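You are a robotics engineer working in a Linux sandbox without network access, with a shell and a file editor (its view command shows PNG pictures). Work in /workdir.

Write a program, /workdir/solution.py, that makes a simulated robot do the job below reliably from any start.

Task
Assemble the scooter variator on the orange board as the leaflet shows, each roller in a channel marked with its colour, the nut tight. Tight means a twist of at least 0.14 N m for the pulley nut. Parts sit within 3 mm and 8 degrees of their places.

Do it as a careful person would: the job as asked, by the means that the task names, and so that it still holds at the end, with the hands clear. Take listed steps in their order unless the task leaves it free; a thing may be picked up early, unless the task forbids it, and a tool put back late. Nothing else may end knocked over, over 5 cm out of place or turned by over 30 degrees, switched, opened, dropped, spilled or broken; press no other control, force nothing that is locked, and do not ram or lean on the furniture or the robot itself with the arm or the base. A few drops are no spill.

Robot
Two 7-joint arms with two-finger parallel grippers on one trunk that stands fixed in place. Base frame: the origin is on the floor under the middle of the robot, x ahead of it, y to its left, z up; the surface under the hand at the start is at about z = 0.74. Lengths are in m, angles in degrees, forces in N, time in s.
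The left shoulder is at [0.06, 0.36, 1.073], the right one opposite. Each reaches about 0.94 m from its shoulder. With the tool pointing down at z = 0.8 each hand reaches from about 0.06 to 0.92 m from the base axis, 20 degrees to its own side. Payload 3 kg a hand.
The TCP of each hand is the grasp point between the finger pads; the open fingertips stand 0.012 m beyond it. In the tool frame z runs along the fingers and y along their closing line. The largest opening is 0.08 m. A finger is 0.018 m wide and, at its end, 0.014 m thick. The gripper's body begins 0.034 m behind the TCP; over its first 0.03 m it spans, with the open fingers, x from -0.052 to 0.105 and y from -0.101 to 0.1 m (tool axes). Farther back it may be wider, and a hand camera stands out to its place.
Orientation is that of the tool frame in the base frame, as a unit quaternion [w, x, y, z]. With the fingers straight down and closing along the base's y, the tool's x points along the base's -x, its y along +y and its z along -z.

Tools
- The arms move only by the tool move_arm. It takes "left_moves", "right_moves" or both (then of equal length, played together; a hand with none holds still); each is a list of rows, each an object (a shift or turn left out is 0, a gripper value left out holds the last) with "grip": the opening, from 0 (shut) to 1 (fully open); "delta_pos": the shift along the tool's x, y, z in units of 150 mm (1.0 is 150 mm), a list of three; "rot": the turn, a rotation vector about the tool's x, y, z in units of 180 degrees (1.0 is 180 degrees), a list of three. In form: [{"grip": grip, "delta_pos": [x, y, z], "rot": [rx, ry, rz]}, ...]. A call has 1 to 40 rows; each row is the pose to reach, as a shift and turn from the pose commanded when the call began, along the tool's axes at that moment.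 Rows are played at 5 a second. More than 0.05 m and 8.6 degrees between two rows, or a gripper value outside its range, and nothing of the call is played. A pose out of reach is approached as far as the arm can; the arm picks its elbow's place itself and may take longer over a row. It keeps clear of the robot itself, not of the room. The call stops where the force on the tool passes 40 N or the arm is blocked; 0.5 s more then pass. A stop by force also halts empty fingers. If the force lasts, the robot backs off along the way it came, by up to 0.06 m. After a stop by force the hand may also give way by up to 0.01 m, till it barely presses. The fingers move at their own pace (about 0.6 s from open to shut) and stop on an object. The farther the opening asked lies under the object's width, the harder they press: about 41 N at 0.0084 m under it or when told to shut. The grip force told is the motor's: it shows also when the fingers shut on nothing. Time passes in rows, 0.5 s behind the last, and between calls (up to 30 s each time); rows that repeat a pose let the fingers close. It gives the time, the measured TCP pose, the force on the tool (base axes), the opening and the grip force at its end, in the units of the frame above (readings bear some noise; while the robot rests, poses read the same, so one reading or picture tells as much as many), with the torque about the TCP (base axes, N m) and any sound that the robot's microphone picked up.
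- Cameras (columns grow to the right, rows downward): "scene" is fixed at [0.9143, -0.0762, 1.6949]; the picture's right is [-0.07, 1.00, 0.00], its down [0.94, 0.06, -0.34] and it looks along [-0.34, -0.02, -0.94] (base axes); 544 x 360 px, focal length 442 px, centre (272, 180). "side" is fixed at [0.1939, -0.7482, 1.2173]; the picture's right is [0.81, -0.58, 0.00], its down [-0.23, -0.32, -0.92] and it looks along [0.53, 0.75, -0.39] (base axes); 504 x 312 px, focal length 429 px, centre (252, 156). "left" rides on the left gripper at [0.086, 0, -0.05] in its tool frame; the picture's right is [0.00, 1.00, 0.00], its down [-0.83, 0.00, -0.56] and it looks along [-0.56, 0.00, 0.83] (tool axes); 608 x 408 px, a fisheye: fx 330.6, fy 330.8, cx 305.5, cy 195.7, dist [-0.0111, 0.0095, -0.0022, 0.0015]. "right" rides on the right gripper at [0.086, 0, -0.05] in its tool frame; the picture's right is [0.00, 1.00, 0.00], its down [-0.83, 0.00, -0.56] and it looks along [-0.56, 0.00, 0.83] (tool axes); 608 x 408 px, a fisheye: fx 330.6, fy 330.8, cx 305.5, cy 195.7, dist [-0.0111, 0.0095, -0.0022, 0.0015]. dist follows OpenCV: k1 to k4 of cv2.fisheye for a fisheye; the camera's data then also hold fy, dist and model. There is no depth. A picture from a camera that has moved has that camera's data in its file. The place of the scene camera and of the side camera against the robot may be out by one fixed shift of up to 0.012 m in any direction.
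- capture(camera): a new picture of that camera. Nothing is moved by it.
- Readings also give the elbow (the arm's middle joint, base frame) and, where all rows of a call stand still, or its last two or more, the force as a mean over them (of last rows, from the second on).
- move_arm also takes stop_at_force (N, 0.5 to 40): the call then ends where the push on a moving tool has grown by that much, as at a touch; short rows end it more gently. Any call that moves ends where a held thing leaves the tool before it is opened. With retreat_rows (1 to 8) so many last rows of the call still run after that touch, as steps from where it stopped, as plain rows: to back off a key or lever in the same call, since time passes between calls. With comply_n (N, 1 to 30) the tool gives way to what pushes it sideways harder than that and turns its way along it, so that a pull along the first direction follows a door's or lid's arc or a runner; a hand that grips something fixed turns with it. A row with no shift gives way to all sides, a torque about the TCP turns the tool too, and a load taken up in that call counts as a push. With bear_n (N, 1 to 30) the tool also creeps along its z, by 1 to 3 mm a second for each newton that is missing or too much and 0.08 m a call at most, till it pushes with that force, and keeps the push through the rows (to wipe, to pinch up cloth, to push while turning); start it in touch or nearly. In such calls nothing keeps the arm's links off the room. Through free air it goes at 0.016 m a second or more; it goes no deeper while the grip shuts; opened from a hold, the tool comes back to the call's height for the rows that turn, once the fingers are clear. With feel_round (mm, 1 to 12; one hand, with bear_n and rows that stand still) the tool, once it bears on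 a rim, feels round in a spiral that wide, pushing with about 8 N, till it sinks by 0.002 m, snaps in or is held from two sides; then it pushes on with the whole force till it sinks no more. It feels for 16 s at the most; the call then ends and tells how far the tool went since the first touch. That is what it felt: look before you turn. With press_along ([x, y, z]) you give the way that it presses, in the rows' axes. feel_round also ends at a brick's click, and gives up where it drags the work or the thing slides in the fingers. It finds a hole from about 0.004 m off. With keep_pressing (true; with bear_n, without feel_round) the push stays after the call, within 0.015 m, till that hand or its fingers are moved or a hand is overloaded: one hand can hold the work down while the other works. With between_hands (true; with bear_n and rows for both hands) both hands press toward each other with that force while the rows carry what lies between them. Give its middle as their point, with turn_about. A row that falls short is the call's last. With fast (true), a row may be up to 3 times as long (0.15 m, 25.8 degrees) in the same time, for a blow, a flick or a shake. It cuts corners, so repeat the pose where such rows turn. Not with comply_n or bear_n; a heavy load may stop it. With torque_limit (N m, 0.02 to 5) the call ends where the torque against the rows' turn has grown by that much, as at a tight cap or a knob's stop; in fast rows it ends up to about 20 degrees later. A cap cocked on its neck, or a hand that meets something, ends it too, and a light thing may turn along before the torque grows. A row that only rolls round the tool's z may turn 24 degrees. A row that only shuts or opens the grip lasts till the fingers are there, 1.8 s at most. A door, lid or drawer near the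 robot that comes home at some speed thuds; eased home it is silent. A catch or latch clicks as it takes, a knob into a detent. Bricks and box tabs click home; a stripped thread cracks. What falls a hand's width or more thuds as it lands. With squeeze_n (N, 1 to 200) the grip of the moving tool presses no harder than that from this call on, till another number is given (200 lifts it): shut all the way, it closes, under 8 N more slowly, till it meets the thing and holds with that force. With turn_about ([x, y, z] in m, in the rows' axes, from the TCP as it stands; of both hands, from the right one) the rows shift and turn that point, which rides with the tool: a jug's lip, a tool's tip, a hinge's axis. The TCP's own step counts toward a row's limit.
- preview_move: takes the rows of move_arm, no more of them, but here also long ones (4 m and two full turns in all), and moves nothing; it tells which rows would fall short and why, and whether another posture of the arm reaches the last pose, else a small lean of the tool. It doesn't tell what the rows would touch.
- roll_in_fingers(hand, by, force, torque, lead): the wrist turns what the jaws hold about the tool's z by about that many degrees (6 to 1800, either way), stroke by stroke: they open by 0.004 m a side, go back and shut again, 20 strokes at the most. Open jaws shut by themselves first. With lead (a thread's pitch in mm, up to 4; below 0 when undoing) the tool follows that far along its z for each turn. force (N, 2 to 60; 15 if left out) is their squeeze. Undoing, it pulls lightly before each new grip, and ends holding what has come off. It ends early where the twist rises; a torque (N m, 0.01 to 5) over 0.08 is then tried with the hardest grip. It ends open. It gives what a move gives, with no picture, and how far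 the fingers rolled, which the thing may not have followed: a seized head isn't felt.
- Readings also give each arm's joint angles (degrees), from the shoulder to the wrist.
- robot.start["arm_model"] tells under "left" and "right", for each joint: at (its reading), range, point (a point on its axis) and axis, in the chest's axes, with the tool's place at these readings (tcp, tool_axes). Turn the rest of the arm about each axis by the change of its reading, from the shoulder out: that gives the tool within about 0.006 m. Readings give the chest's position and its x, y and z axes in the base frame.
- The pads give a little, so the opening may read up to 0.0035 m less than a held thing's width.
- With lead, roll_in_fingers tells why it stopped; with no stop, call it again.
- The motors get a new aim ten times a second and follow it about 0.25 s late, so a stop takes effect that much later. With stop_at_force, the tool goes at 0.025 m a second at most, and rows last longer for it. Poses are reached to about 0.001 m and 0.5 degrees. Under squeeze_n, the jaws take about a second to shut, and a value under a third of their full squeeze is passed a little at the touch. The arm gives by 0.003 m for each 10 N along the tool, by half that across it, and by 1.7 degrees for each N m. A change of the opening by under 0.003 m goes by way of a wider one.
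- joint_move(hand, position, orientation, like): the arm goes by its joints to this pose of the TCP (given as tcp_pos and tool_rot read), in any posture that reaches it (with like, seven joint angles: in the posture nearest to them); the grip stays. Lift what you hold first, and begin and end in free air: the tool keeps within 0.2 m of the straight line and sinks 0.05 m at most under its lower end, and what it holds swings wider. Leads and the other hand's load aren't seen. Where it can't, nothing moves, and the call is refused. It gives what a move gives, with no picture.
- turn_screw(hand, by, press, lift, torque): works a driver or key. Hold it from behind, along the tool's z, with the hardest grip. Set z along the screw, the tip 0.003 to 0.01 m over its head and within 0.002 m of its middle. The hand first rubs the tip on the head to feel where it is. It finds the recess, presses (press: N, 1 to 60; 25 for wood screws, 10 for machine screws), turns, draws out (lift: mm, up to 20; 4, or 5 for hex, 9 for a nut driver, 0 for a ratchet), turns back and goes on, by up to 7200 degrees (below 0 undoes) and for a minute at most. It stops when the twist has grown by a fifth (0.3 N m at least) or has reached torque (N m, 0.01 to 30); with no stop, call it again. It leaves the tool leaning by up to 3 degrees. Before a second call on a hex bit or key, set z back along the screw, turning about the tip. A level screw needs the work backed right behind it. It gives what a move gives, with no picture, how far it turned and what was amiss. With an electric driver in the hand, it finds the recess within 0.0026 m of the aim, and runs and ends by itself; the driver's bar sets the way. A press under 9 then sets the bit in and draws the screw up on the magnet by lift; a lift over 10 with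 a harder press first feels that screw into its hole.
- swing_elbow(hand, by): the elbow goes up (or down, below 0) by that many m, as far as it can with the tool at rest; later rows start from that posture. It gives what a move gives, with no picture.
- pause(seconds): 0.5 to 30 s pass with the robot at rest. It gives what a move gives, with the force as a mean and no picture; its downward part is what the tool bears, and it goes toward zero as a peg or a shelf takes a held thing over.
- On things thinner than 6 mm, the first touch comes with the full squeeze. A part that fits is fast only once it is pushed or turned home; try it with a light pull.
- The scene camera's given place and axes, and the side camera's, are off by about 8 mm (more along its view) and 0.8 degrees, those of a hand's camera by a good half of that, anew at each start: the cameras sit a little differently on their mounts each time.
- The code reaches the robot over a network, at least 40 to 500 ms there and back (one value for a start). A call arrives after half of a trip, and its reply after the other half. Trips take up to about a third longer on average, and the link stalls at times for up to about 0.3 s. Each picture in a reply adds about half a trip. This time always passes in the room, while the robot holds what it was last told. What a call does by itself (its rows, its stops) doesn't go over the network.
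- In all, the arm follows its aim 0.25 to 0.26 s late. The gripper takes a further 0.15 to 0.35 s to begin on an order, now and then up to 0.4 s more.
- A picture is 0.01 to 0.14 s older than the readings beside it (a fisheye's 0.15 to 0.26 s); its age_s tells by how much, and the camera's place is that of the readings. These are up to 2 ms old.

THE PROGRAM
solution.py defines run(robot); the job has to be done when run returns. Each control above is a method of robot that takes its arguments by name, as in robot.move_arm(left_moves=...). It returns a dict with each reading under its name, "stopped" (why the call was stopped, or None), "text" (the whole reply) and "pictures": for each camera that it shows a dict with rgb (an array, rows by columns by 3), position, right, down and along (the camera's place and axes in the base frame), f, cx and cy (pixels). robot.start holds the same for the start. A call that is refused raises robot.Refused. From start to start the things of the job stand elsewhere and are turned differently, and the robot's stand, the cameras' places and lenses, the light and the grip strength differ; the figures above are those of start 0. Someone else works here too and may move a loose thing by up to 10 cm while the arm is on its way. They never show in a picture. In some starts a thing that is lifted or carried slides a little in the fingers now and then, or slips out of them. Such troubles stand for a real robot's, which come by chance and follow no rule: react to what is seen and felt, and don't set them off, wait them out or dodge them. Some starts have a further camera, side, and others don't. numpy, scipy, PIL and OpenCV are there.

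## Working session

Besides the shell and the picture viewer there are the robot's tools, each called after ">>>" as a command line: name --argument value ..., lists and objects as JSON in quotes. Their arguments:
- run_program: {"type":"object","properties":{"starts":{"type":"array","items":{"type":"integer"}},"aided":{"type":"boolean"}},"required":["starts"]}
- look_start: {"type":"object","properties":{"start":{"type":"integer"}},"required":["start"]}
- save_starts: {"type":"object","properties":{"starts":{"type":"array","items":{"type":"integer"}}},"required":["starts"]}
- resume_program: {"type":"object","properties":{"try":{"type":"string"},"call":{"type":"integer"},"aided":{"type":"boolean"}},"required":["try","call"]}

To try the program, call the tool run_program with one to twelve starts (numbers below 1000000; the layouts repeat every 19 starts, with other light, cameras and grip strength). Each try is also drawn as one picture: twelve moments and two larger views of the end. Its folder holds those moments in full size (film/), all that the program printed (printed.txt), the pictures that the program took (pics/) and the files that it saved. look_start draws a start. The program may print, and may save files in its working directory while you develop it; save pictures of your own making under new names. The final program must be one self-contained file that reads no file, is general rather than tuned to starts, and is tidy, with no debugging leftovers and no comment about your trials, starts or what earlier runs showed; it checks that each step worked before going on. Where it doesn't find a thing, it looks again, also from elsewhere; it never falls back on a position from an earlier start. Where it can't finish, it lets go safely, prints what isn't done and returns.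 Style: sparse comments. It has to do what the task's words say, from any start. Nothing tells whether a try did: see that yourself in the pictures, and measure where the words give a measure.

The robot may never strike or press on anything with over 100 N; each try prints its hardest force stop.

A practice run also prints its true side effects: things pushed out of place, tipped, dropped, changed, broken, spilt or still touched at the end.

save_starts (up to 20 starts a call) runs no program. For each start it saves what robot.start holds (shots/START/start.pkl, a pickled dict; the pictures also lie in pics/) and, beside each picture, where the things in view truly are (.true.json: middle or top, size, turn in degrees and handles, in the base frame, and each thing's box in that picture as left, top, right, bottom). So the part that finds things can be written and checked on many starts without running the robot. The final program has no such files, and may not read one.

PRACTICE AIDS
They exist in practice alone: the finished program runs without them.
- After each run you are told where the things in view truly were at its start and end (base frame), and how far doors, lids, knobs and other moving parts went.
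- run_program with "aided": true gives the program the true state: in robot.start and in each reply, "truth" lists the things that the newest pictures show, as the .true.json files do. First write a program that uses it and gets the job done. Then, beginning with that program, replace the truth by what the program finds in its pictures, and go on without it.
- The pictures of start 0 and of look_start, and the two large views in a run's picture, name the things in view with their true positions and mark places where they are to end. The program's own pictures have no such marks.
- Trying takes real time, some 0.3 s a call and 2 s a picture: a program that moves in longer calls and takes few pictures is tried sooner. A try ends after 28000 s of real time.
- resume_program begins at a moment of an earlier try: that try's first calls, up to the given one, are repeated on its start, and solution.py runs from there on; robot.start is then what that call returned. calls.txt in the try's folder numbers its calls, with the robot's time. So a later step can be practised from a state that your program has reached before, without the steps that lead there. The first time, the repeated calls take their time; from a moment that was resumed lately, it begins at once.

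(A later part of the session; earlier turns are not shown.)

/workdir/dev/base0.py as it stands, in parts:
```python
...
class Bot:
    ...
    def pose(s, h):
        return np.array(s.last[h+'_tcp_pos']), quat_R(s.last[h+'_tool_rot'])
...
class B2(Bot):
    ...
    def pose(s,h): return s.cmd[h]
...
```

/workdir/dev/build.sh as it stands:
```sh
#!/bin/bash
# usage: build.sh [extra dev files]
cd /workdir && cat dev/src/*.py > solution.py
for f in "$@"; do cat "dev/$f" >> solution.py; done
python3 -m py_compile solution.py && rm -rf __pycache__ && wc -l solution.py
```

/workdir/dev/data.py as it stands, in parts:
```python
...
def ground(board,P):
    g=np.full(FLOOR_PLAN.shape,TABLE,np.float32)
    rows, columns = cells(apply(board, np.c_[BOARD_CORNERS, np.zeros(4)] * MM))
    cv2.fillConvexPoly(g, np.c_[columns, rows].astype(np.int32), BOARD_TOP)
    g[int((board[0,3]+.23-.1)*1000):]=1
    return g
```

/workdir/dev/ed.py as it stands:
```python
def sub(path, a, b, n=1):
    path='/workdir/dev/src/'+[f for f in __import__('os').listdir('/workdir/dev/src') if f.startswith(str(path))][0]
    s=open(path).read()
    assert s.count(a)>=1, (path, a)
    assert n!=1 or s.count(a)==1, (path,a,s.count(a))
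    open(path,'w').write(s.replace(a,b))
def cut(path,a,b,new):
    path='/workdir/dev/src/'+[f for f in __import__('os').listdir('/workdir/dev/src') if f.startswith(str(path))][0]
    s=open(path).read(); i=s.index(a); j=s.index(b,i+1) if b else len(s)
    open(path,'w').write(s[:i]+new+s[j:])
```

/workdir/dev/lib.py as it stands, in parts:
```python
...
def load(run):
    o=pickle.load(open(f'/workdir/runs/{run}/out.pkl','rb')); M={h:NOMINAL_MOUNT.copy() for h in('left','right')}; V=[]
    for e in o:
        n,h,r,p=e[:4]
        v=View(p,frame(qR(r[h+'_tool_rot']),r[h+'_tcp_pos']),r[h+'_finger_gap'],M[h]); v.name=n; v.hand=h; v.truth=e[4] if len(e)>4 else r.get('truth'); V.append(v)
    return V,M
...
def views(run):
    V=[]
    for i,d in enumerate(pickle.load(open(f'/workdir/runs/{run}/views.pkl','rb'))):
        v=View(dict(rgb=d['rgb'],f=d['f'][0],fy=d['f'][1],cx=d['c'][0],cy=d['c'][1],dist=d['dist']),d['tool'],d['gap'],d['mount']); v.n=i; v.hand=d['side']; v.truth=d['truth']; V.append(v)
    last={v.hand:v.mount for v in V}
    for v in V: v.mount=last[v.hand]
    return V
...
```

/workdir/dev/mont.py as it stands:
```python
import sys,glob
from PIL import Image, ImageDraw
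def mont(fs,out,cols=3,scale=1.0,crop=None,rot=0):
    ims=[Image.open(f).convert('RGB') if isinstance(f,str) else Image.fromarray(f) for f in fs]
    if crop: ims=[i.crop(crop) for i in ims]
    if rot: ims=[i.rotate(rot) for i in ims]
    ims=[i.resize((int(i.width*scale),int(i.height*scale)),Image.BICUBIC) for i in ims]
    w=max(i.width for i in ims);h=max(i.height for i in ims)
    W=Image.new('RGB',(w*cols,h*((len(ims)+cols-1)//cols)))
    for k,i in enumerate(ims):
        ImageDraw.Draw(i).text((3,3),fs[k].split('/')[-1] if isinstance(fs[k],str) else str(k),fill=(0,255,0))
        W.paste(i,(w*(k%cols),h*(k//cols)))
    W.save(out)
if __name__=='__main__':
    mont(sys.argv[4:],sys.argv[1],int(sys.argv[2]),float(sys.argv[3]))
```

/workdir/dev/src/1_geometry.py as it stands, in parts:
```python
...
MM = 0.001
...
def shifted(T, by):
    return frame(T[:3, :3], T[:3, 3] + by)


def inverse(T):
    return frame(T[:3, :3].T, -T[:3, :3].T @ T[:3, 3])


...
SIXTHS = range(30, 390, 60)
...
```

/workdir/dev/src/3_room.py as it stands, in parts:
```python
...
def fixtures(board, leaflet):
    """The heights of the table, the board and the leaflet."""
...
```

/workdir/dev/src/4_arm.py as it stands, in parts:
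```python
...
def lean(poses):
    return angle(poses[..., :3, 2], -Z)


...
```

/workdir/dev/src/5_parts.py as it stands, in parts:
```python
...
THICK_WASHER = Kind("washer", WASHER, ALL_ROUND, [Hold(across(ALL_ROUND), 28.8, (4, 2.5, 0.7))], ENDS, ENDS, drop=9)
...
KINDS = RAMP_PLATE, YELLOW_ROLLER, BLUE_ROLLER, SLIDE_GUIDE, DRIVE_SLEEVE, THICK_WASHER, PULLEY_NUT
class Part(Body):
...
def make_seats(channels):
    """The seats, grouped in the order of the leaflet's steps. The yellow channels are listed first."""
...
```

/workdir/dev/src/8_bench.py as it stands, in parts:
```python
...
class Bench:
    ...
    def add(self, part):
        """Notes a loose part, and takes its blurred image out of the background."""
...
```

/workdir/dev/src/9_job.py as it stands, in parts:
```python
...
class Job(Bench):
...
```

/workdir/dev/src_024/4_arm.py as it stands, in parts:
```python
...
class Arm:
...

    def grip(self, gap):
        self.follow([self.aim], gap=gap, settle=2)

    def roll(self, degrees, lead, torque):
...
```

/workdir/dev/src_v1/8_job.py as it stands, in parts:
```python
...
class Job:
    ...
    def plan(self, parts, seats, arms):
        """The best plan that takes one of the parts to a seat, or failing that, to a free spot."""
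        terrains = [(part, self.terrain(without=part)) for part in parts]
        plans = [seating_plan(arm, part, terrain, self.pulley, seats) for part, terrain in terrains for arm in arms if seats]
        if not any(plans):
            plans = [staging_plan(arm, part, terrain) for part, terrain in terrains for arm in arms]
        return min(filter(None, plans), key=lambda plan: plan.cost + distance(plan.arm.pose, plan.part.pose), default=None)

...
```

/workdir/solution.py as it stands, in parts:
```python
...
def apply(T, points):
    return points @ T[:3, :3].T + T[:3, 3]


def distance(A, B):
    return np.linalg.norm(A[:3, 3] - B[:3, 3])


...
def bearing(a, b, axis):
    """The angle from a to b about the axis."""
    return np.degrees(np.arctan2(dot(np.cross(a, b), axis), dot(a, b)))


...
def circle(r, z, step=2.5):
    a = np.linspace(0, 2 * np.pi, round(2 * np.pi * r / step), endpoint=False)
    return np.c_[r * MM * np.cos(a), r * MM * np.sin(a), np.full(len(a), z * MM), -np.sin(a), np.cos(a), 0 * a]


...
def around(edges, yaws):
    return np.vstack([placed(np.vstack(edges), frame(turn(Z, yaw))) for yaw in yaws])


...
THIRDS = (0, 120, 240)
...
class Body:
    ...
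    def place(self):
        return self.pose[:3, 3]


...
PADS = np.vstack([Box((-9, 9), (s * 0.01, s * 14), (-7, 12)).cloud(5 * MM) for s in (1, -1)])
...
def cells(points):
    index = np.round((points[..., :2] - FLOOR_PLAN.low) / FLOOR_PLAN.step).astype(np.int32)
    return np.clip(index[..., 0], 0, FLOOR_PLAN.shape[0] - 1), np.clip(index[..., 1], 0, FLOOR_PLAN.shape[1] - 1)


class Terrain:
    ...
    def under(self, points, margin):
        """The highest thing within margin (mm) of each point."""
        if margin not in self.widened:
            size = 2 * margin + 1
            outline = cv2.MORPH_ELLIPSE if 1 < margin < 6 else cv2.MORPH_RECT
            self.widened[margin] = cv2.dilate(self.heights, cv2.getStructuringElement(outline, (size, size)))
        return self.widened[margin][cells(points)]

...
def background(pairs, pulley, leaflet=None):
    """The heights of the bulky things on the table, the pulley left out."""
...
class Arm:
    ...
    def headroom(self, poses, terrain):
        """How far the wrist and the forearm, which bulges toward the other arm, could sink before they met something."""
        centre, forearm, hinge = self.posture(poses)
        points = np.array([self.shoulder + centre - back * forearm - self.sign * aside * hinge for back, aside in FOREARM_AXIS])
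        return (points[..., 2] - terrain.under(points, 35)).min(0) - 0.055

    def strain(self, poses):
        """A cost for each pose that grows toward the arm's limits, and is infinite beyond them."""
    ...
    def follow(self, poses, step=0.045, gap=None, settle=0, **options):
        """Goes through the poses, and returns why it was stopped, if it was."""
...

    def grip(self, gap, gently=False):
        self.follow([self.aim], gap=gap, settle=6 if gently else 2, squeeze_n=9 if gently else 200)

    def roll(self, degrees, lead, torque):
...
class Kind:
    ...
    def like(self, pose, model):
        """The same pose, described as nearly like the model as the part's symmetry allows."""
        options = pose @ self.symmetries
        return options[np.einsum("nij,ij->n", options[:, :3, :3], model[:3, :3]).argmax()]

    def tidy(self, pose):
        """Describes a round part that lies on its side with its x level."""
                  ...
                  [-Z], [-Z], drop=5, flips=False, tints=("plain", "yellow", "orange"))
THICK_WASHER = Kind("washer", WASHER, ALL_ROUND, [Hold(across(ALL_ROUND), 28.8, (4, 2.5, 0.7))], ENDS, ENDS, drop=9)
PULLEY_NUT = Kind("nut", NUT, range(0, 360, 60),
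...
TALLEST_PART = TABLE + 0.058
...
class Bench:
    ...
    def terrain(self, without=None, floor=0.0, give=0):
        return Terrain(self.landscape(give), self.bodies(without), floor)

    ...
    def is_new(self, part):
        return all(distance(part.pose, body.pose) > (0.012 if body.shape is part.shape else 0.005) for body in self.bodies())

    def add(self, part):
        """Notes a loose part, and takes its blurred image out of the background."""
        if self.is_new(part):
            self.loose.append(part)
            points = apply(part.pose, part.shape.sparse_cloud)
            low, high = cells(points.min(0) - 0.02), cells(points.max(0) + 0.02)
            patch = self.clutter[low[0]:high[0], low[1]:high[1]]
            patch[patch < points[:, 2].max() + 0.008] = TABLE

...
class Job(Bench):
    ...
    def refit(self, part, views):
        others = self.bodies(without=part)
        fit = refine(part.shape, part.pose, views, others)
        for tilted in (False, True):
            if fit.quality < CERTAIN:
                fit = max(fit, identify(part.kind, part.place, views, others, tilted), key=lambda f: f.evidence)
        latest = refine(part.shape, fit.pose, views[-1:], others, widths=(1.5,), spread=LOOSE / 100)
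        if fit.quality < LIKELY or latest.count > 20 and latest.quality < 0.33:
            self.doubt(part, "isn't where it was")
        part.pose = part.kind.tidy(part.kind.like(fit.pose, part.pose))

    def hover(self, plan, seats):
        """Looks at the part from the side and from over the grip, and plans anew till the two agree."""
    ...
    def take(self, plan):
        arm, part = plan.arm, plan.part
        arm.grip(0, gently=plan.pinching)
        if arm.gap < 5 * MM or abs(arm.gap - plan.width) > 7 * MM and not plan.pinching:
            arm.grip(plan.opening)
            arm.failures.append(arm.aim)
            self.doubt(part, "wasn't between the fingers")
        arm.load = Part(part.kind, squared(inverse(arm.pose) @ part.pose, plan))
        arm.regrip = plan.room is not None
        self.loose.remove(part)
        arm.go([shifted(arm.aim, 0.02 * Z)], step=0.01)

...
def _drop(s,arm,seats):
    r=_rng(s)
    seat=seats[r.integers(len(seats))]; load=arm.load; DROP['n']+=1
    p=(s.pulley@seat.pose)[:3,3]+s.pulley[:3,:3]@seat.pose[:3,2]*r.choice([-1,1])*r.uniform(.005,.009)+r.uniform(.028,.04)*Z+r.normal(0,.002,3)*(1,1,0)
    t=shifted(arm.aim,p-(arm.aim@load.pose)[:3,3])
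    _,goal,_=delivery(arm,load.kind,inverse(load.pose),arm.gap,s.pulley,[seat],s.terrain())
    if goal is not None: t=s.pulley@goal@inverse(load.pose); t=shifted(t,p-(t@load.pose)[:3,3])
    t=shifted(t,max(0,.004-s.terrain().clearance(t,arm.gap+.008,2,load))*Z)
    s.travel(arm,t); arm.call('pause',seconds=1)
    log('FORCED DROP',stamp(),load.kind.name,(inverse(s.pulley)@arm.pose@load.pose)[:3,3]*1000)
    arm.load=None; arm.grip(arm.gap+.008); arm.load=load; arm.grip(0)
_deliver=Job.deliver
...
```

```bash
cd /workdir/dev; cat x3.py | head -40; sed -n 1,30p lib.py; ls ../runs | grep -E "^023"; tail -3 ../runs/023*/printed.txt
```

```text
from w6 import *
import os
class R: start=pickle.load(open('/workdir/shots/0/start.pkl','rb'))
def state(run,i):
    f=f'/workdir/dev/land_{run}.pkl'
    if not os.path.exists(f):
        b,V,T=setup(run); pickle.dump((b.ground.astype(np.float16),b.ground,b.clutter)[1:],open(f,'wb'))
    v=views2(run,[i])[i]; b=bench(v); b.ground,b.clutter=pickle.load(open(f,'rb')); b.phantoms=[]; b.arms=[Arm(R,s) for s in('left','right')]
    for a in b.arms: a.aim=a.rest
    L=b.loose; b.loose=[]; [b.add(p) for p in L]
    return b
if __name__=='__main__':
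    b=state('021_start53',93); p=[p for p in b.loose if p.kind is SLIDE_GUIDE][0]; print(p.pose, b.board[:3,3])
    print([round((b.ground[cells(np.array([x,-.059]))]-TABLE)*1000) for x in np.arange(.85,.96,.005)])
    pl=b.plan([p],[],b.arms); print('plain',pl and (pl.cost,lean(p.pose@pl.grip)))
    for a in b.arms:
        T=b.terrain(without=p); pl=corner_plan(a,p,T)
        if pl: t=p.pose@pl.grip; print(a.side,pl.room,pl.cost,lean(t),t[:3,2],a.headroom(t,T),a.wrist(t))
        else: print(a.side,None)
import glob,pickle,sys,time
sys.path.insert(0,'/workdir/dev')
for f in sorted(glob.glob('/workdir/dev/src/*.py')): exec(compile(open(f).read(),f,'exec'),globals())
from mont import mont
np.set_printoptions(precision=2,suppress=True,linewidth=170)
cv2.setNumThreads(1)
def qR(q):
    w,x,y,z=np.array(q)/np.linalg.norm(q)
    return np.array([[1-2*(y*y+z*z),2*(x*y-w*z),2*(x*z+w*y)],[2*(x*y+w*z),1-2*(x*x+z*z),2*(y*z-w*x)],[2*(x*z-w*y),2*(y*z+w*x),1-2*(x*x+y*y)]])
def load(run):
    o=pickle.load(open(f'/workdir/runs/{run}/out.pkl','rb')); M={h:NOMINAL_MOUNT.copy() for h in('left','right')}; V=[]
    for e in o:
        n,h,r,p=e[:4]
        v=View(p,frame(qR(r[h+'_tool_rot']),r[h+'_tcp_pos']),r[h+'_finger_gap'],M[h]); v.name=n; v.hand=h; v.truth=e[4] if len(e)>4 else r.get('truth'); V.append(v)
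    return V,M
def overlay(view,bodies,scale=2,box=None,others=()):
    im=cv2.resize(view.rgb,None,fx=scale,fy=scale,interpolation=cv2.INTER_CUBIC)
    for b in bodies:
        e=visible_edges(b.shape,b.pose,view,others)
        if len(e):
            for u in view.project(e[:,:3]): cv2.circle(im,tuple(np.round((u+.5)*scale-.5).astype(int).tolist()),1,(0,255,0),-1)
    if box:
        c=(view.project(bodies[0].place)*scale).astype(int); b=box*scale; im=cv2.copyMakeBorder(im,2*b,2*b,2*b,2*b,cv2.BORDER_CONSTANT); c=np.clip(c,-b,view.size*scale+b)+2*b
        im=im[c[1]-b:c[1]+b,c[0]-b:c[0]+b]
    return np.ascontiguousarray(im[::-1,::-1])
def yawof(T): return np.degrees(np.arctan2(T[1,0],T[0,0]))
def views(run):
    V=[]
    for i,d in enumerate(pickle.load(open(f'/workdir/runs/{run}/views.pkl','rb'))):
        v=View(dict(rgb=d['rgb'],f=d['f'][0],fy=d['f'][1],cx=d['c'][0],cy=d['c'][1],dist=d['dist']),d['tool'],d['gap'],d['mount']); v.n=i; v.hand=d['side']; v.truth=d['truth']; V.append(v)
023_start5
023_start62
023_start72tail: option used in invalid context -- 3
```

```bash
cd /workdir/dev; for d in ../runs/023*; do echo $d; tail -n 4 $d/printed.txt; done; sed -n 30,70p lib.py; cat > a1.py <<'E'
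from lib import *
class R: start=pickle.load(open('/workdir/shots/0/start.pkl','rb'))
def job(run,i):
    d=pickle.load(open(f'/workdir/runs/{run}/views.pkl','rb'))[i]
    b=Job(R); b.pulley,b.board=d['pulley'],d['board']; K={k.name:k for k in KINDS}
    b.steps=make_seats(SIXTHS)
    for s,p,f in zip(b.seats,d['seats'],d['filled']): s.pose,s.filled=p,f
    b.clutter=np.load(f'/workdir/runs/{run}/ground.npz')['g']; b.ground=fixtures(b.board,None)
    for a in b.arms: a.aim=a.rest
    for n,p in d['loose']: b.add(Part(K[n],p))
    return b
if __name__=='__main__':
    b=job('027_start130',141); w=[p for p in b.loose if p.kind is THICK_WASHER][0]; print(w.pose, b.board[:3,3])
    seats=b.steps[5]; P=w.pose.copy()
    for dz in (0,.3,.5,.7,1,1.5):
        w.pose=shifted(P,dz*MM*Z); pl=b.plan([w],seats,b.arms); print(dz,pl and (pl.cost,inverse(pl.grip)[:3,3]*1000,lean(w.pose@pl.grip)))
E
python3 a1.py; grep -n "HOLDERS\|^BOARD" src/1_geometry.py; sed -n '/^BOARD_CORNERS/,/^LEAFLET/p' src/1_geometry.py
```

```text
../runs/023_start5
the variator is assembled and the nut is tight
../runs/023_start62
the variator is assembled and the nut is tight
../runs/023_start72
the variator is assembled and the nut is tight
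        v=View(dict(rgb=d['rgb'],f=d['f'][0],fy=d['f'][1],cx=d['c'][0],cy=d['c'][1],dist=d['dist']),d['tool'],d['gap'],d['mount']); v.n=i; v.hand=d['side']; v.truth=d['truth']; V.append(v)
    last={v.hand:v.mount for v in V}
    for v in V: v.mount=last[v.hand]
    return V
def show(V,cols=3,scale=1.0,out='a'): mont([np.ascontiguousarray(v.rgb[::-1,::-1]) if isinstance(v,View) else v for v in V],f'/workdir/pics/{out}.png',cols,scale)
def views2(run,which=None):
    V=[]; D=pickle.load(open(glob.glob(f'/workdir/runs/{run}/views.pkl')[0],'rb'))
    last={d['side']:d['mount'] for d in D}
    files=sorted((f for f in glob.glob(f'/workdir/runs/{run}/pics/*.png') if '/000_' not in f),key=lambda f:int(f.split('/')[-1].split('_')[0]))
    for i,d in enumerate(D):
        if which is not None and i not in which: V.append(None); continue
        rgb=cv2.imread(files[i])[...,::-1]
        v=View(dict(rgb=rgb,f=d['f'][0],fy=d['f'][1],cx=d['c'][0],cy=d['c'][1],dist=d['dist']),d['tool'],d['gap'],last[d['side']]); v.n=i; v.hand=d['side']; v.truth=d['truth']; v.d=d; V.append(v)
    return V
BYNAME={k.name:k for k in KINDS}
def bench(v):
    b=Job.__new__(Job); b.dice=np.random.default_rng(0); d=v.d; b.arms=[]; b.pulley=d['pulley']; b.board=d['board']; b.loose=[Part(BYNAME[n],p) for n,p in d['loose']]; b.nut_tight=True
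    b.ground=b.clutter=np.full(FLOOR_PLAN.shape,TABLE,np.float32); b.steps=make_seats(list(SIXTHS)) if d['seats'] else []
    for s,p,f in zip(b.seats,d['seats'],d['filled']): s.pose=p; s.filled=f
    return b
[[ 1.    0.   -0.01  0.63]
 [ 0.   -1.   -0.   -0.12]
 [-0.01  0.   -1.    0.75]
 [ 0.    0.    0.    1.  ]] [0.73 0.04 0.75]
0 None
0.3 None
0.5 None
0.7 None
1 (np.float64(0.7145655212767632), array([-0. , -0. , 11.3]), np.float64(0.6159252609702679))
1.5 (np.float64(0.7145655212767632), array([-0. , -0. , 11.3]), np.float64(0.6159252609702679))
19:BOARD_TOP = TABLE + 0.012
297:BOARD_CORNERS = [(135, 290), (-135, 290), (-135, -290), (135, -290)]
299:HOLDERS = np.array([(x, y, 11) for x, y in CRADLES + [(-85, -190)]]) * MM
BOARD_CORNERS = [(135, 290), (-135, 290), (-135, -290), (135, -290)]
CRADLES = list(product((-70, 0), (129, 187, 245)))
HOLDERS = np.array([(x, y, 11) for x, y in CRADLES + [(-85, -190)]]) * MM
PULLEY, GUIDE, PLATE, NUT, BOARD = pulley_shape(), guide_shape(), plate_shape(), nut_shape(), board_shape()
LEAFLET, ROLLER, SLEEVE, WASHER = leaflet_shape(), roller_shape(), ring(7.9, 12, 22), ring(7.7, 14.4, 1.5)
```

```bash
cd /workdir/dev; python3 - <<'E'
from ed import *
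sub(4,'''    def grip(self, gap, gently=False):
        self.follow([self.aim], gap=gap, settle=6 if gently else 2, squeeze_n=9 if gently else 200)
''','''    def grip(self, gap):
        self.follow([self.aim], gap=gap, settle=2)
''')
sub(9,'arm.grip(0, gently=plan.pinching)','arm.grip(0)')
sub(8,'''    def add(self, part):
        """Notes a loose part, and takes its blurred image out of the background."""
        if self.is_new(part):
''','''    def settle(self, part):
        """Raises a part whose fit dips a little into the table or the board."""
        points = apply(part.pose, part.shape.sparse_cloud)
        sunk = (self.ground[cells(points)] - points[:, 2]).max()
        if 0 < sunk < 2.5 * MM:
            part.pose = shifted(part.pose, sunk * Z)

    def add(self, part):
        """Notes a loose part, and takes its blurred image out of the background."""
        if self.is_new(part):
            self.settle(part)
''')
sub(9,'''        part.pose = part.kind.tidy(part.kind.like(fit.pose, part.pose))
''','''        part.pose = part.kind.tidy(part.kind.like(fit.pose, part.pose))
        self.settle(part)
''')
sub(5,'28.8, (4, 2.5, 0.7))]','28.8, (4, 2.5, 0.7, 0.2))]')
E
python3 a1.py | tail -7; awk '/hover washer/{f=1} f' ../runs/027_start135/log.txt | grep -E "hover|took|TROUBLE|ADD|let_go" | cut -c1-170 | head -14
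./build.sh; cd ..; awk 'length>130' solution.py | wc -l; awk '{print length}' solution.py | sort -n | tail -3; python3 -m pyflakes solution.py 2>&1 | head -3
python3 - <<'E'
import ast,re,collections
s=open('/workdir/solution.py').read(); t=ast.parse(s)
names=collections.Counter(re.findall(r'[A-Za-z_]\w*',s))
defs=[n.name for n in ast.walk(t) if isinstance(n,(ast.FunctionDef,ast.ClassDef))]
defs+=[x.id for n in ast.walk(t) if isinstance(n,ast.Assign) for g in n.targets for x in ast.walk(g) if isinstance(x,ast.Name)]
defs+=[x.attr for n in ast.walk(t) if isinstance(n,ast.Assign) for g in n.targets for x in ast.walk(g) if isinstance(x,ast.Attribute)]
defs+=[a.asname or a.name for n in t.body if isinstance(n,(ast.Import,ast.ImportFrom)) for a in n.names]
print('used once:',sorted({d for d in defs if names[d]<2}))
for f in ast.walk(t):
    if isinstance(f,ast.FunctionDef):
        loads={x.id for x in ast.walk(f) if isinstance(x,ast.Name) and isinstance(x.ctx,ast.Load)}
        st={x.id for x in ast.walk(f) if isinstance(x,ast.Name) and isinstance(x.ctx,ast.Store)}|{a.arg for a in f.args.args}
        u=st-loads-{'_','self'}
        if u: print(f.name,u)
E
grep -n "#" solution.py | grep -v -- "----"
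```

```text
 [ 0.    0.    0.    1.  ]] [0.73 0.04 0.75]
0 (np.float64(1.0145541111829297), array([-0. , -0. , 11.8]), np.float64(0.6159252609702679))
0.3 (np.float64(0.7145655212767632), array([-0. , -0. , 11.3]), np.float64(0.6159252609702679))
0.5 (np.float64(0.7145655212767632), array([-0. , -0. , 11.3]), np.float64(0.6159252609702679))
0.7 (np.float64(0.7145655212767632), array([-0. , -0. , 11.3]), np.float64(0.6159252609702679))
1 (np.float64(0.7145655212767632), array([-0. , -0. , 11.3]), np.float64(0.6159252609702679))
1.5 (np.float64(0.7145655212767632), array([-0. , -0. , 11.3]), np.float64(0.6159252609702679))
  hover washer right at [ 545.2 -144.8  762.9] cost 0.6 width 28.8 open 42.8 lean 0 twist 81 <thick washer [-0.2 -0.2 -0.9] tilt 0>
  took gap 27.8 load [-0.5 -0.   7.9]
TROUBLE #678 t=1261 cpu=274 the washer slipped out of the fingers [647.9  56.6 880.3]
  ADD washer [692.6  18.1 838.8] r[ 48.7 -94.5 -94.4] 
TROUBLE #699 t=1314 cpu=306 there is no room to grip the washer None
TROUBLE #707 t=1370 cpu=323 the washer isn't where it was [685.4  -1.9 761.9]
  ADD washer [647.4  57.7 852.7] r[  10.8  -57.4 -149.2] 
  hover washer right at [647.5  57.9 852.5] cost 2.3 width 28.8 open 42.8 lean 22 twist 31 <thick washer [-0.5  0.1 -0.5] tilt 41>
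  took gap 28.1 load [0.3 0.  8.1]
  let_go at local [-0.6 -0.7 93.4] gap 28.1
  hover nut right at [ 592.3 -126.6  757.7] cost 0.1 width 18.9 open 32.9 lean 0 twist -37 <pulley nut [-0.3 -0.4 -0.7] tilt 0>
  took gap 18.8 load [-0.3  0.   8.7]
2152 solution.py
4
131
131
133
python3.13: No module named pyflakes
used once: ['run']
1484:# The camera's x, y and z and the hand's tilt, for the left arm; two values of y serve for stereo.
1489:# The wrist's twist and the hand's tilt.
1493:# Parts that show a level circle: its radius and its height over the table.
1810:# The twist asked of each roll (N m); the later ones allow for a weak grip.
```

```bash
cd /workdir/dev; sed -n 60,320p src/1_geometry.py
```

```text
def dot(a, b):
    return (a * b).sum(-1)


def angle(a, b):
    return np.degrees(np.arccos(np.clip(dot(unit(a), unit(b)), -1, 1)))


def twist_between(A, B):
    """The angle of the rotation from one pose to the other."""
    return np.degrees(np.arccos(np.clip(((A[:3, :3] * B[:3, :3]).sum() - 1) / 2, -1, 1)))


def bearing(a, b, axis):
    """The angle from a to b about the axis."""
    return np.degrees(np.arctan2(dot(np.cross(a, b), axis), dot(a, b)))


def swing(a, b):
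    """The smallest rotation that takes direction a to direction b."""
    return turn(unit(np.cross(a, b)), angle(a, b))


def grid(*axes):
    return np.stack(np.meshgrid(*axes, indexing="ij"), -1).reshape(-1, len(axes))


def span(low, high, step):
    return np.linspace(low, high, int(np.ceil((high - low) / step)) + 1)


# ---------------------------------------------------------------- shapes

class Tube:
    def __init__(self, inner, outer, bottom, top):
        self.inner, self.outer, self.bottom, self.top = inner * MM, outer * MM, bottom * MM, top * MM

    def blocks(self, points, eye, grow):
        (x, y, z), (dx, dy, dz) = points.T, (eye - points).T + 1e-13
        a, b = (self.bottom - grow - z) / dz, (self.top + grow - z) / dz
        near, far = np.maximum(np.minimum(a, b), 0), np.minimum(np.maximum(a, b), 1)
        closest = np.minimum(np.maximum(-(x * dx + y * dy) / (dx * dx + dy * dy), near), far)
        least, first, last = (np.hypot(x + dx * t, y + dy * t) for t in (closest, near, far))
        return (near < far) & (least < self.outer + grow) & (np.maximum(first, last) > self.inner - grow)

    def cloud(self, step):
        rings = [(r, z) for r in span(self.inner, self.outer, step) for z in (self.bottom, self.top)]
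        rings += [(self.outer, z) for z in span(self.bottom, self.top, step)]
        angles = [span(0, 2 * np.pi, step / max(r, step)) for r, _ in rings]
        return np.vstack([np.c_[r * np.cos(a), r * np.sin(a), np.full(len(a), z)]
                          for (r, z), a in zip(rings, angles)])


class Box:
    def __init__(self, xs, ys, zs, yaw=0):
        self.low, self.high = np.sort(np.array([xs, ys, zs], float), axis=1).T * MM
        self.R = turn(Z, yaw)

    def blocks(self, points, eye, grow):
        p, d = self.R.T @ points.T, self.R.T @ (eye - points).T + 1e-13
        a, b = (self.low[:, None] - grow - p) / d, (self.high[:, None] + grow - p) / d
        return np.minimum(a, b).max(0, initial=0) < np.maximum(a, b).min(0, initial=1)

    def cloud(self, step):
        axes = [span(low, high, step) for low, high in zip(self.low, self.high)]
        faces = [grid(*[a[[0, -1]] if i == k else a for i, a in enumerate(axes)]) for k in range(3)]
        return np.vstack(faces) @ self.R.T


class Rider:
    """A shape that rides on another one and hides some of it."""

    def __init__(self, shape, pose):
        self.shape, self.pose = shape, pose

    def blocks(self, points, eye, grow):
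        return self.shape.hides(self.pose, points, eye, grow)

    def cloud(self, step):
        return apply(self.pose, np.vstack([solid.cloud(step) for solid in self.shape.solids]))


def line(a, b, step=2.5):
    """Edge samples as rows of (point, tangent)."""
    a, b = np.array(a, float), np.array(b, float)
    n = max(2, round(np.linalg.norm(b - a) / step))
    s = (np.arange(n)[:, None] + 0.75) / (n + 0.5)
    return np.hstack([(a + (b - a) * s) * MM, np.tile(unit(b - a), (n, 1))])


def circle(r, z, step=2.5):
    a = np.linspace(0, 2 * np.pi, round(2 * np.pi * r / step), endpoint=False)
    return np.c_[r * MM * np.cos(a), r * MM * np.sin(a), np.full(len(a), z * MM), -np.sin(a), np.cos(a), 0 * a]


def polygon(corners, z, step=2.5):
    return np.vstack([line((*a, z), (*b, z), step) for a, b in zip(corners, corners[1:] + corners[:1])])


def prism(corners, bottom, top):
    uprights = [line((*c, bottom), (*c, top)) for c in corners]
    return np.vstack([polygon(corners, bottom), polygon(corners, top)] + uprights)


def placed(edges, T):
    return np.hstack([apply(T, edges[:, :3]), edges[:, 3:] @ T[:3, :3].T])


def around(edges, yaws):
    return np.vstack([placed(np.vstack(edges), frame(turn(Z, yaw))) for yaw in yaws])


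class Shape:
    """Solids for sight lines and clearance, sharp edges, and barrels (radius, bottom, top) for outlines."""

    def __init__(self, solids, edges=(np.zeros((0, 6)),), barrels=()):
        self.solids, self.edges, self.barrels = solids, np.vstack(edges), barrels

    @cached_property
    def cloud(self):
        return np.vstack([s.cloud(1.2 * MM) for s in self.solids]).astype(np.float32)

    @cached_property
    def sparse_cloud(self):
        return np.vstack([s.cloud(4 * MM) for s in self.solids])

    @cached_property
    def radius(self):
        return np.linalg.norm(self.sparse_cloud, axis=1).max()

    @cached_property
    def spheres(self):
        """The middles and radii of spheres that hold the solids."""
        corners = np.array([(cloud.min(0), cloud.max(0)) for cloud in (s.cloud(4 * MM) for s in self.solids)])
        return corners.mean(1), np.linalg.norm(corners[:, 1] - corners[:, 0], axis=1) / 2 + MM

    def hides(self, pose, points, eye, grow):
        back = inverse(pose)
        points, eye = apply(back, points), apply(back, eye)
        middles, radii = self.spheres
        sight = unit(points[0] - eye)
        aside = [np.linalg.norm(rays - np.outer(rays @ sight, sight), axis=1) for rays in (points - eye, middles - eye)]
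        hidden = np.zeros(len(points), bool)
        for k in np.nonzero(aside[1] < radii + aside[0].max())[0]:
            hidden |= self.solids[k].blocks(points, eye, grow)
        return hidden

    def outline(self, pose, eye):
        """The edges that the shape itself leaves in sight of the eye, in the base frame."""
        local = apply(inverse(pose), eye)
        edges = [self.edges]
        for r, bottom, top in self.barrels:
            if np.hypot(*local[:2]) > 2 * r * MM:
                for side in (1, -1):
                    a = np.arctan2(local[1], local[0]) + side * np.arccos(r * MM / np.hypot(*local[:2]))
                    x, y = r * np.cos(a), r * np.sin(a)
                    edges.append(line((x, y, bottom), (x, y, top), max(2.5, (top - bottom) / 10)))
        edges = placed(np.vstack(edges), pose)
        return edges[~self.hides(pose, edges[:, :3], eye, -0.15 * MM)]


def ring(inner, outer, half):
    edges = [circle(r, z) for r in (inner, outer) for z in (-half, half)]
    return Shape([Tube(inner, outer, -half, half)], edges, [(outer, -half, half)])


def roller_shape():
    edges = [circle(r, side * z) for r, z in ((3.6, 9), (8, 9), (11.1, 8.6)) for side in (1, -1)]
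    return Shape([Tube(3.6, 11.5, -8, 8), Tube(3.6, 10.6, -9, 9)], edges, [(11.5, -8, 8)])


THIRDS = (0, 120, 240)
SIXTHS = range(30, 390, 60)
MARK = frame(turn(Y, -37.6), (53 * MM, 0, 63.3 * MM))
SHAFT_TOP = 104 * MM
STAND = Shape([Box((-60, 60), (-67.5, 67.5), (0, 16))])
DRUM = Tube(0, 64.9, 45, 60)


def pulley_shape():
    """The origin is under the middle of the stand, and x points to the rib that is square to it."""
    channel = [placed(circle(4.6, 0), MARK)]
    rib = [line((43, -7.2, 73), (43, 7.2, 73), 4), line((52, 0, 90), (64, 0, 90), 4)]
    for s in (1, -1):
        channel += [line((20, s * 10.2, 60), (48, s * 10.2, 60), 4), line((50, s * 10.2, 61), (61, s * 10.2, 69.3), 4)]
        rib += [line((44, s * 7.2, 72), (64, s * 7.2, 72), 4)]
        rib += [line((r, s * 2.1, 73), (r, s * 2.1, 87), 4) for r in (51, 64)]
    edges = [circle(64.9, 70, 4), circle(61.9, 70, 4), circle(19, 62, 4), circle(13.3, 62, 4), circle(5.3, 104, 3),
             circle(64.9, 45, 8), around(channel, SIXTHS), around(rib, THIRDS),
             polygon([(60, 67.5), (-60, 67.5), (-60, -67.5), (60, -67.5)], 16, 8)]
    solids = STAND.solids + [DRUM, Tube(61.9, 64.9, 60, 70), Tube(13.3, 19, 60, 62),
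                             Tube(0, 6.9, 60, 102.5), Tube(0, 5.3, 102.5, 104)]
    for yaw in THIRDS:
        solids += [Box((43, 64), (-7.2, 7.2), (60, 71.5), yaw), Box((43, 44), (-7.2, 7.2), (71.5, 74.3), yaw),
                   Box((51, 64), (-2.1, 2.1), (71.5, 89), yaw)]
    return Shape(solids, edges, [(6.9, 64, 100)])


def guide_shape():
    """The slot opens toward +x."""
    corners = [(-6.6, -7.2), (6.6, -7.2), (6.6, -2.7), (-0.9, -2.7), (-0.9, 2.7), (6.6, 2.7), (6.6, 7.2), (-6.6, 7.2)]
    solids = [Box((-6.6, -0.9), (-7.2, 7.2), (-7.5, 7.5))]
    solids += [Box((-6.6, 6.6), (s * 2.7, s * 7.2), (-7.5, 7.5)) for s in (1, -1)]
    return Shape(solids, [prism(corners, -7.5, 7.5)])


def plate_shape():
    """The origin is in the middle of the underside, and x points to a notch."""
    rim = circle(58.5, 3, 4)
    notch = [line((43.9, -7.8, 3), (43.9, 7.8, 3), 2)] + [line((43.9, y, 3), (55.5, y, 3), 2) for y in (-7.8, 7.8)]
    edges = [rim[np.abs((bearing(X, rim[:, :3], Z) + 60) % 120 - 60) > 11], around(notch, THIRDS), circle(14.7, 13), circle(7.3, 13)]
    return Shape([Tube(7.3, 58.5, 0, 3), Tube(7.3, 14.7, 3, 13)], edges, [(14.7, 4, 12)])


def nut_shape():
    """x points to a corner."""
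    corners = [(10.85 * np.cos(a), 10.85 * np.sin(a)) for a in np.arange(6) * np.pi / 3]
    return Shape([Tube(7.05, 9.5, -5.4, 5.4)] + [Box((7.05, 9.4), (-5.4, 5.4), (-5.4, 5.4), yaw) for yaw in SIXTHS],
                 [prism(corners, -5.4, 5.4), circle(7.05, 5.4), circle(7.05, -5.4)])


def board_shape():
    """The origin is in the middle of the top face, the long side runs along y; with its pegs, rails and cradles."""
    solids = [Box((-90, -80), (-130, -120), (0, 14)), Box((-89, -81), (-254, -246), (0, 5)),
              Box((-104, -66), (-194.5, -185.5), (0, 9))]
    solids += [Box((3, 87), (y - 3, y + 3), (0, 9)) for y in (-200, -150)]
    solids += [Box((x + s - 2.5, x + s + 2.5), (y - 11, y + 11), (0, 3)) for x, y in CRADLES for s in (-10, 10)]
    return Shape(solids, [polygon(BOARD_CORNERS, 0, 8)])


def leaflet_shape():
    """The origin is in the middle of the foot; z runs up the sheet, which leans back."""
    rules = [line((0, -210, z), (0, 210, z), 10) for z in (8, 102, 189, 276, 308)]
    rules += [line((0, y, z), (0, y, 276), 8) for y, z in ((-210, 8), (-101, 102), (0, 16), (101, 102), (210, 8))]
    return Shape([Box((0, 3), (-210, 210), (0, 308))], rules)


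BOARD_CORNERS = [(135, 290), (-135, 290), (-135, -290), (135, -290)]
CRADLES = list(product((-70, 0), (129, 187, 245)))
HOLDERS = np.array([(x, y, 11) for x, y in CRADLES + [(-85, -190)]]) * MM
PULLEY, GUIDE, PLATE, NUT, BOARD = pulley_shape(), guide_shape(), plate_shape(), nut_shape(), board_shape()
LEAFLET, ROLLER, SLEEVE, WASHER = leaflet_shape(), roller_shape(), ring(7.9, 12, 22), ring(7.7, 14.4, 1.5)


def fingers(gap):
    half = gap / MM / 2
    return Shape([box for s in (1, -1) for box in (
        Box((-9, 9), (s * half, s * (half + 14)), (-7, 12)),
        Box((-10, 10), (s * half, s * (half + 20)), (-18, -7)),
        Box((-10.5, 10.5), (s * (half + 4), s * (half + 27)), (-36, -18)))])


class Body:
    def __init__(self, shape, pose):
        self.shape, self.pose = shape, pose

    @property
    def place(self):
        return self.pose[:3, 3]
```

```bash
cd /workdir/dev; awk 'length>128 {print FILENAME":"FNR": "$0}' src/*.py
```

```text
src/1_geometry.py:270:     edges = [rim[np.abs((bearing(X, rim[:, :3], Z) + 60) % 120 - 60) > 11], around(notch, THIRDS), circle(14.7, 13), circle(7.3, 13)]
src/5_parts.py:23:             for tilt, point, (rank, depth), side in product(range(0, 360, 10), self.points, enumerate(self.depths), self.sideways):
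src/7_plans.py:85:     crowded = sum(terrain.under(spots, reach) > spots[:, 2] + height for reach, height in ((60, 0.002), (100, 0.03), (135, 0.03)))
src/7_plans.py:168:     flaws += np.maximum(roll - 0.38, 0) / 5 + 0.03 * np.isinf(arm.strain(tools)) + np.maximum(-arm.headroom(tools, terrain), 0) / 4
src/7_plans.py:171:         tips = (PADS + np.sign(PADS * Y) * gaps[hopeful, None, None] / 2) @ R[hopeful].transpose(0, 2, 1) + places[hopeful, None]
src/9_job.py:49:             if other not in parts and distance(part.pose, other.pose) < 0.07 + other.shape.radius and part.place[2] < TALLEST_PART:
```

```bash
cd /workdir/dev; python3 - <<'E'
from ed import *
sub(1,'''    edges = [rim[np.abs((bearing(X, rim[:, :3], Z) + 60) % 120 - 60) > 11], around(notch, THIRDS), circle(14.7, 13), circle(7.3, 13)]
''','''    between_notches = np.abs((bearing(X, rim[:, :3], Z) + 60) % 120 - 60) > 11
    edges = [rim[between_notches], around(notch, THIRDS), circle(14.7, 13), circle(7.3, 13)]
''')
sub(5,'''            for tilt, point, (rank, depth), side in product(range(0, 360, 10), self.points, enumerate(self.depths), self.sideways):
''','''            choices = product(range(0, 360, 10), self.points, enumerate(self.depths), self.sideways)
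            for tilt, point, (rank, depth), side in choices:
''')
sub(7,'''    crowded = sum(terrain.under(spots, reach) > spots[:, 2] + height for reach, height in ((60, 0.002), (100, 0.03), (135, 0.03)))
''','''    crowded = sum(terrain.under(spots, reach) > spots[:, 2] + height
                  for reach, height in ((60, 0.002), (100, 0.03), (135, 0.03)))
''')
sub(7,'''    flaws += np.maximum(roll - 0.38, 0) / 5 + 0.03 * np.isinf(arm.strain(tools)) + np.maximum(-arm.headroom(tools, terrain), 0) / 4
''','''    flaws += np.maximum(roll - 0.38, 0) / 5 + np.maximum(-arm.headroom(tools, terrain), 0) / 4
    flaws += 0.03 * np.isinf(arm.strain(tools))
''')
sub(7,'''        tips = (PADS + np.sign(PADS * Y) * gaps[hopeful, None, None] / 2) @ R[hopeful].transpose(0, 2, 1) + places[hopeful, None]
''','''        pads = PADS + np.sign(PADS * Y) * gaps[hopeful, None, None] / 2
        tips = pads @ R[hopeful].transpose(0, 2, 1) + places[hopeful, None]
''')
sub(9,'''            if other not in parts and distance(part.pose, other.pose) < 0.07 + other.shape.radius and part.place[2] < TALLEST_PART:
''','''            near = distance(part.pose, other.pose) < 0.07 + other.shape.radius
            if near and other not in parts and part.place[2] < TALLEST_PART:
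''')
E
./build.sh; rm -rf src_028; cp -r src src_028; grep -c "DEV\|pickle\|truth" ../solution.py
```

```text
2158 solution.py
0
```

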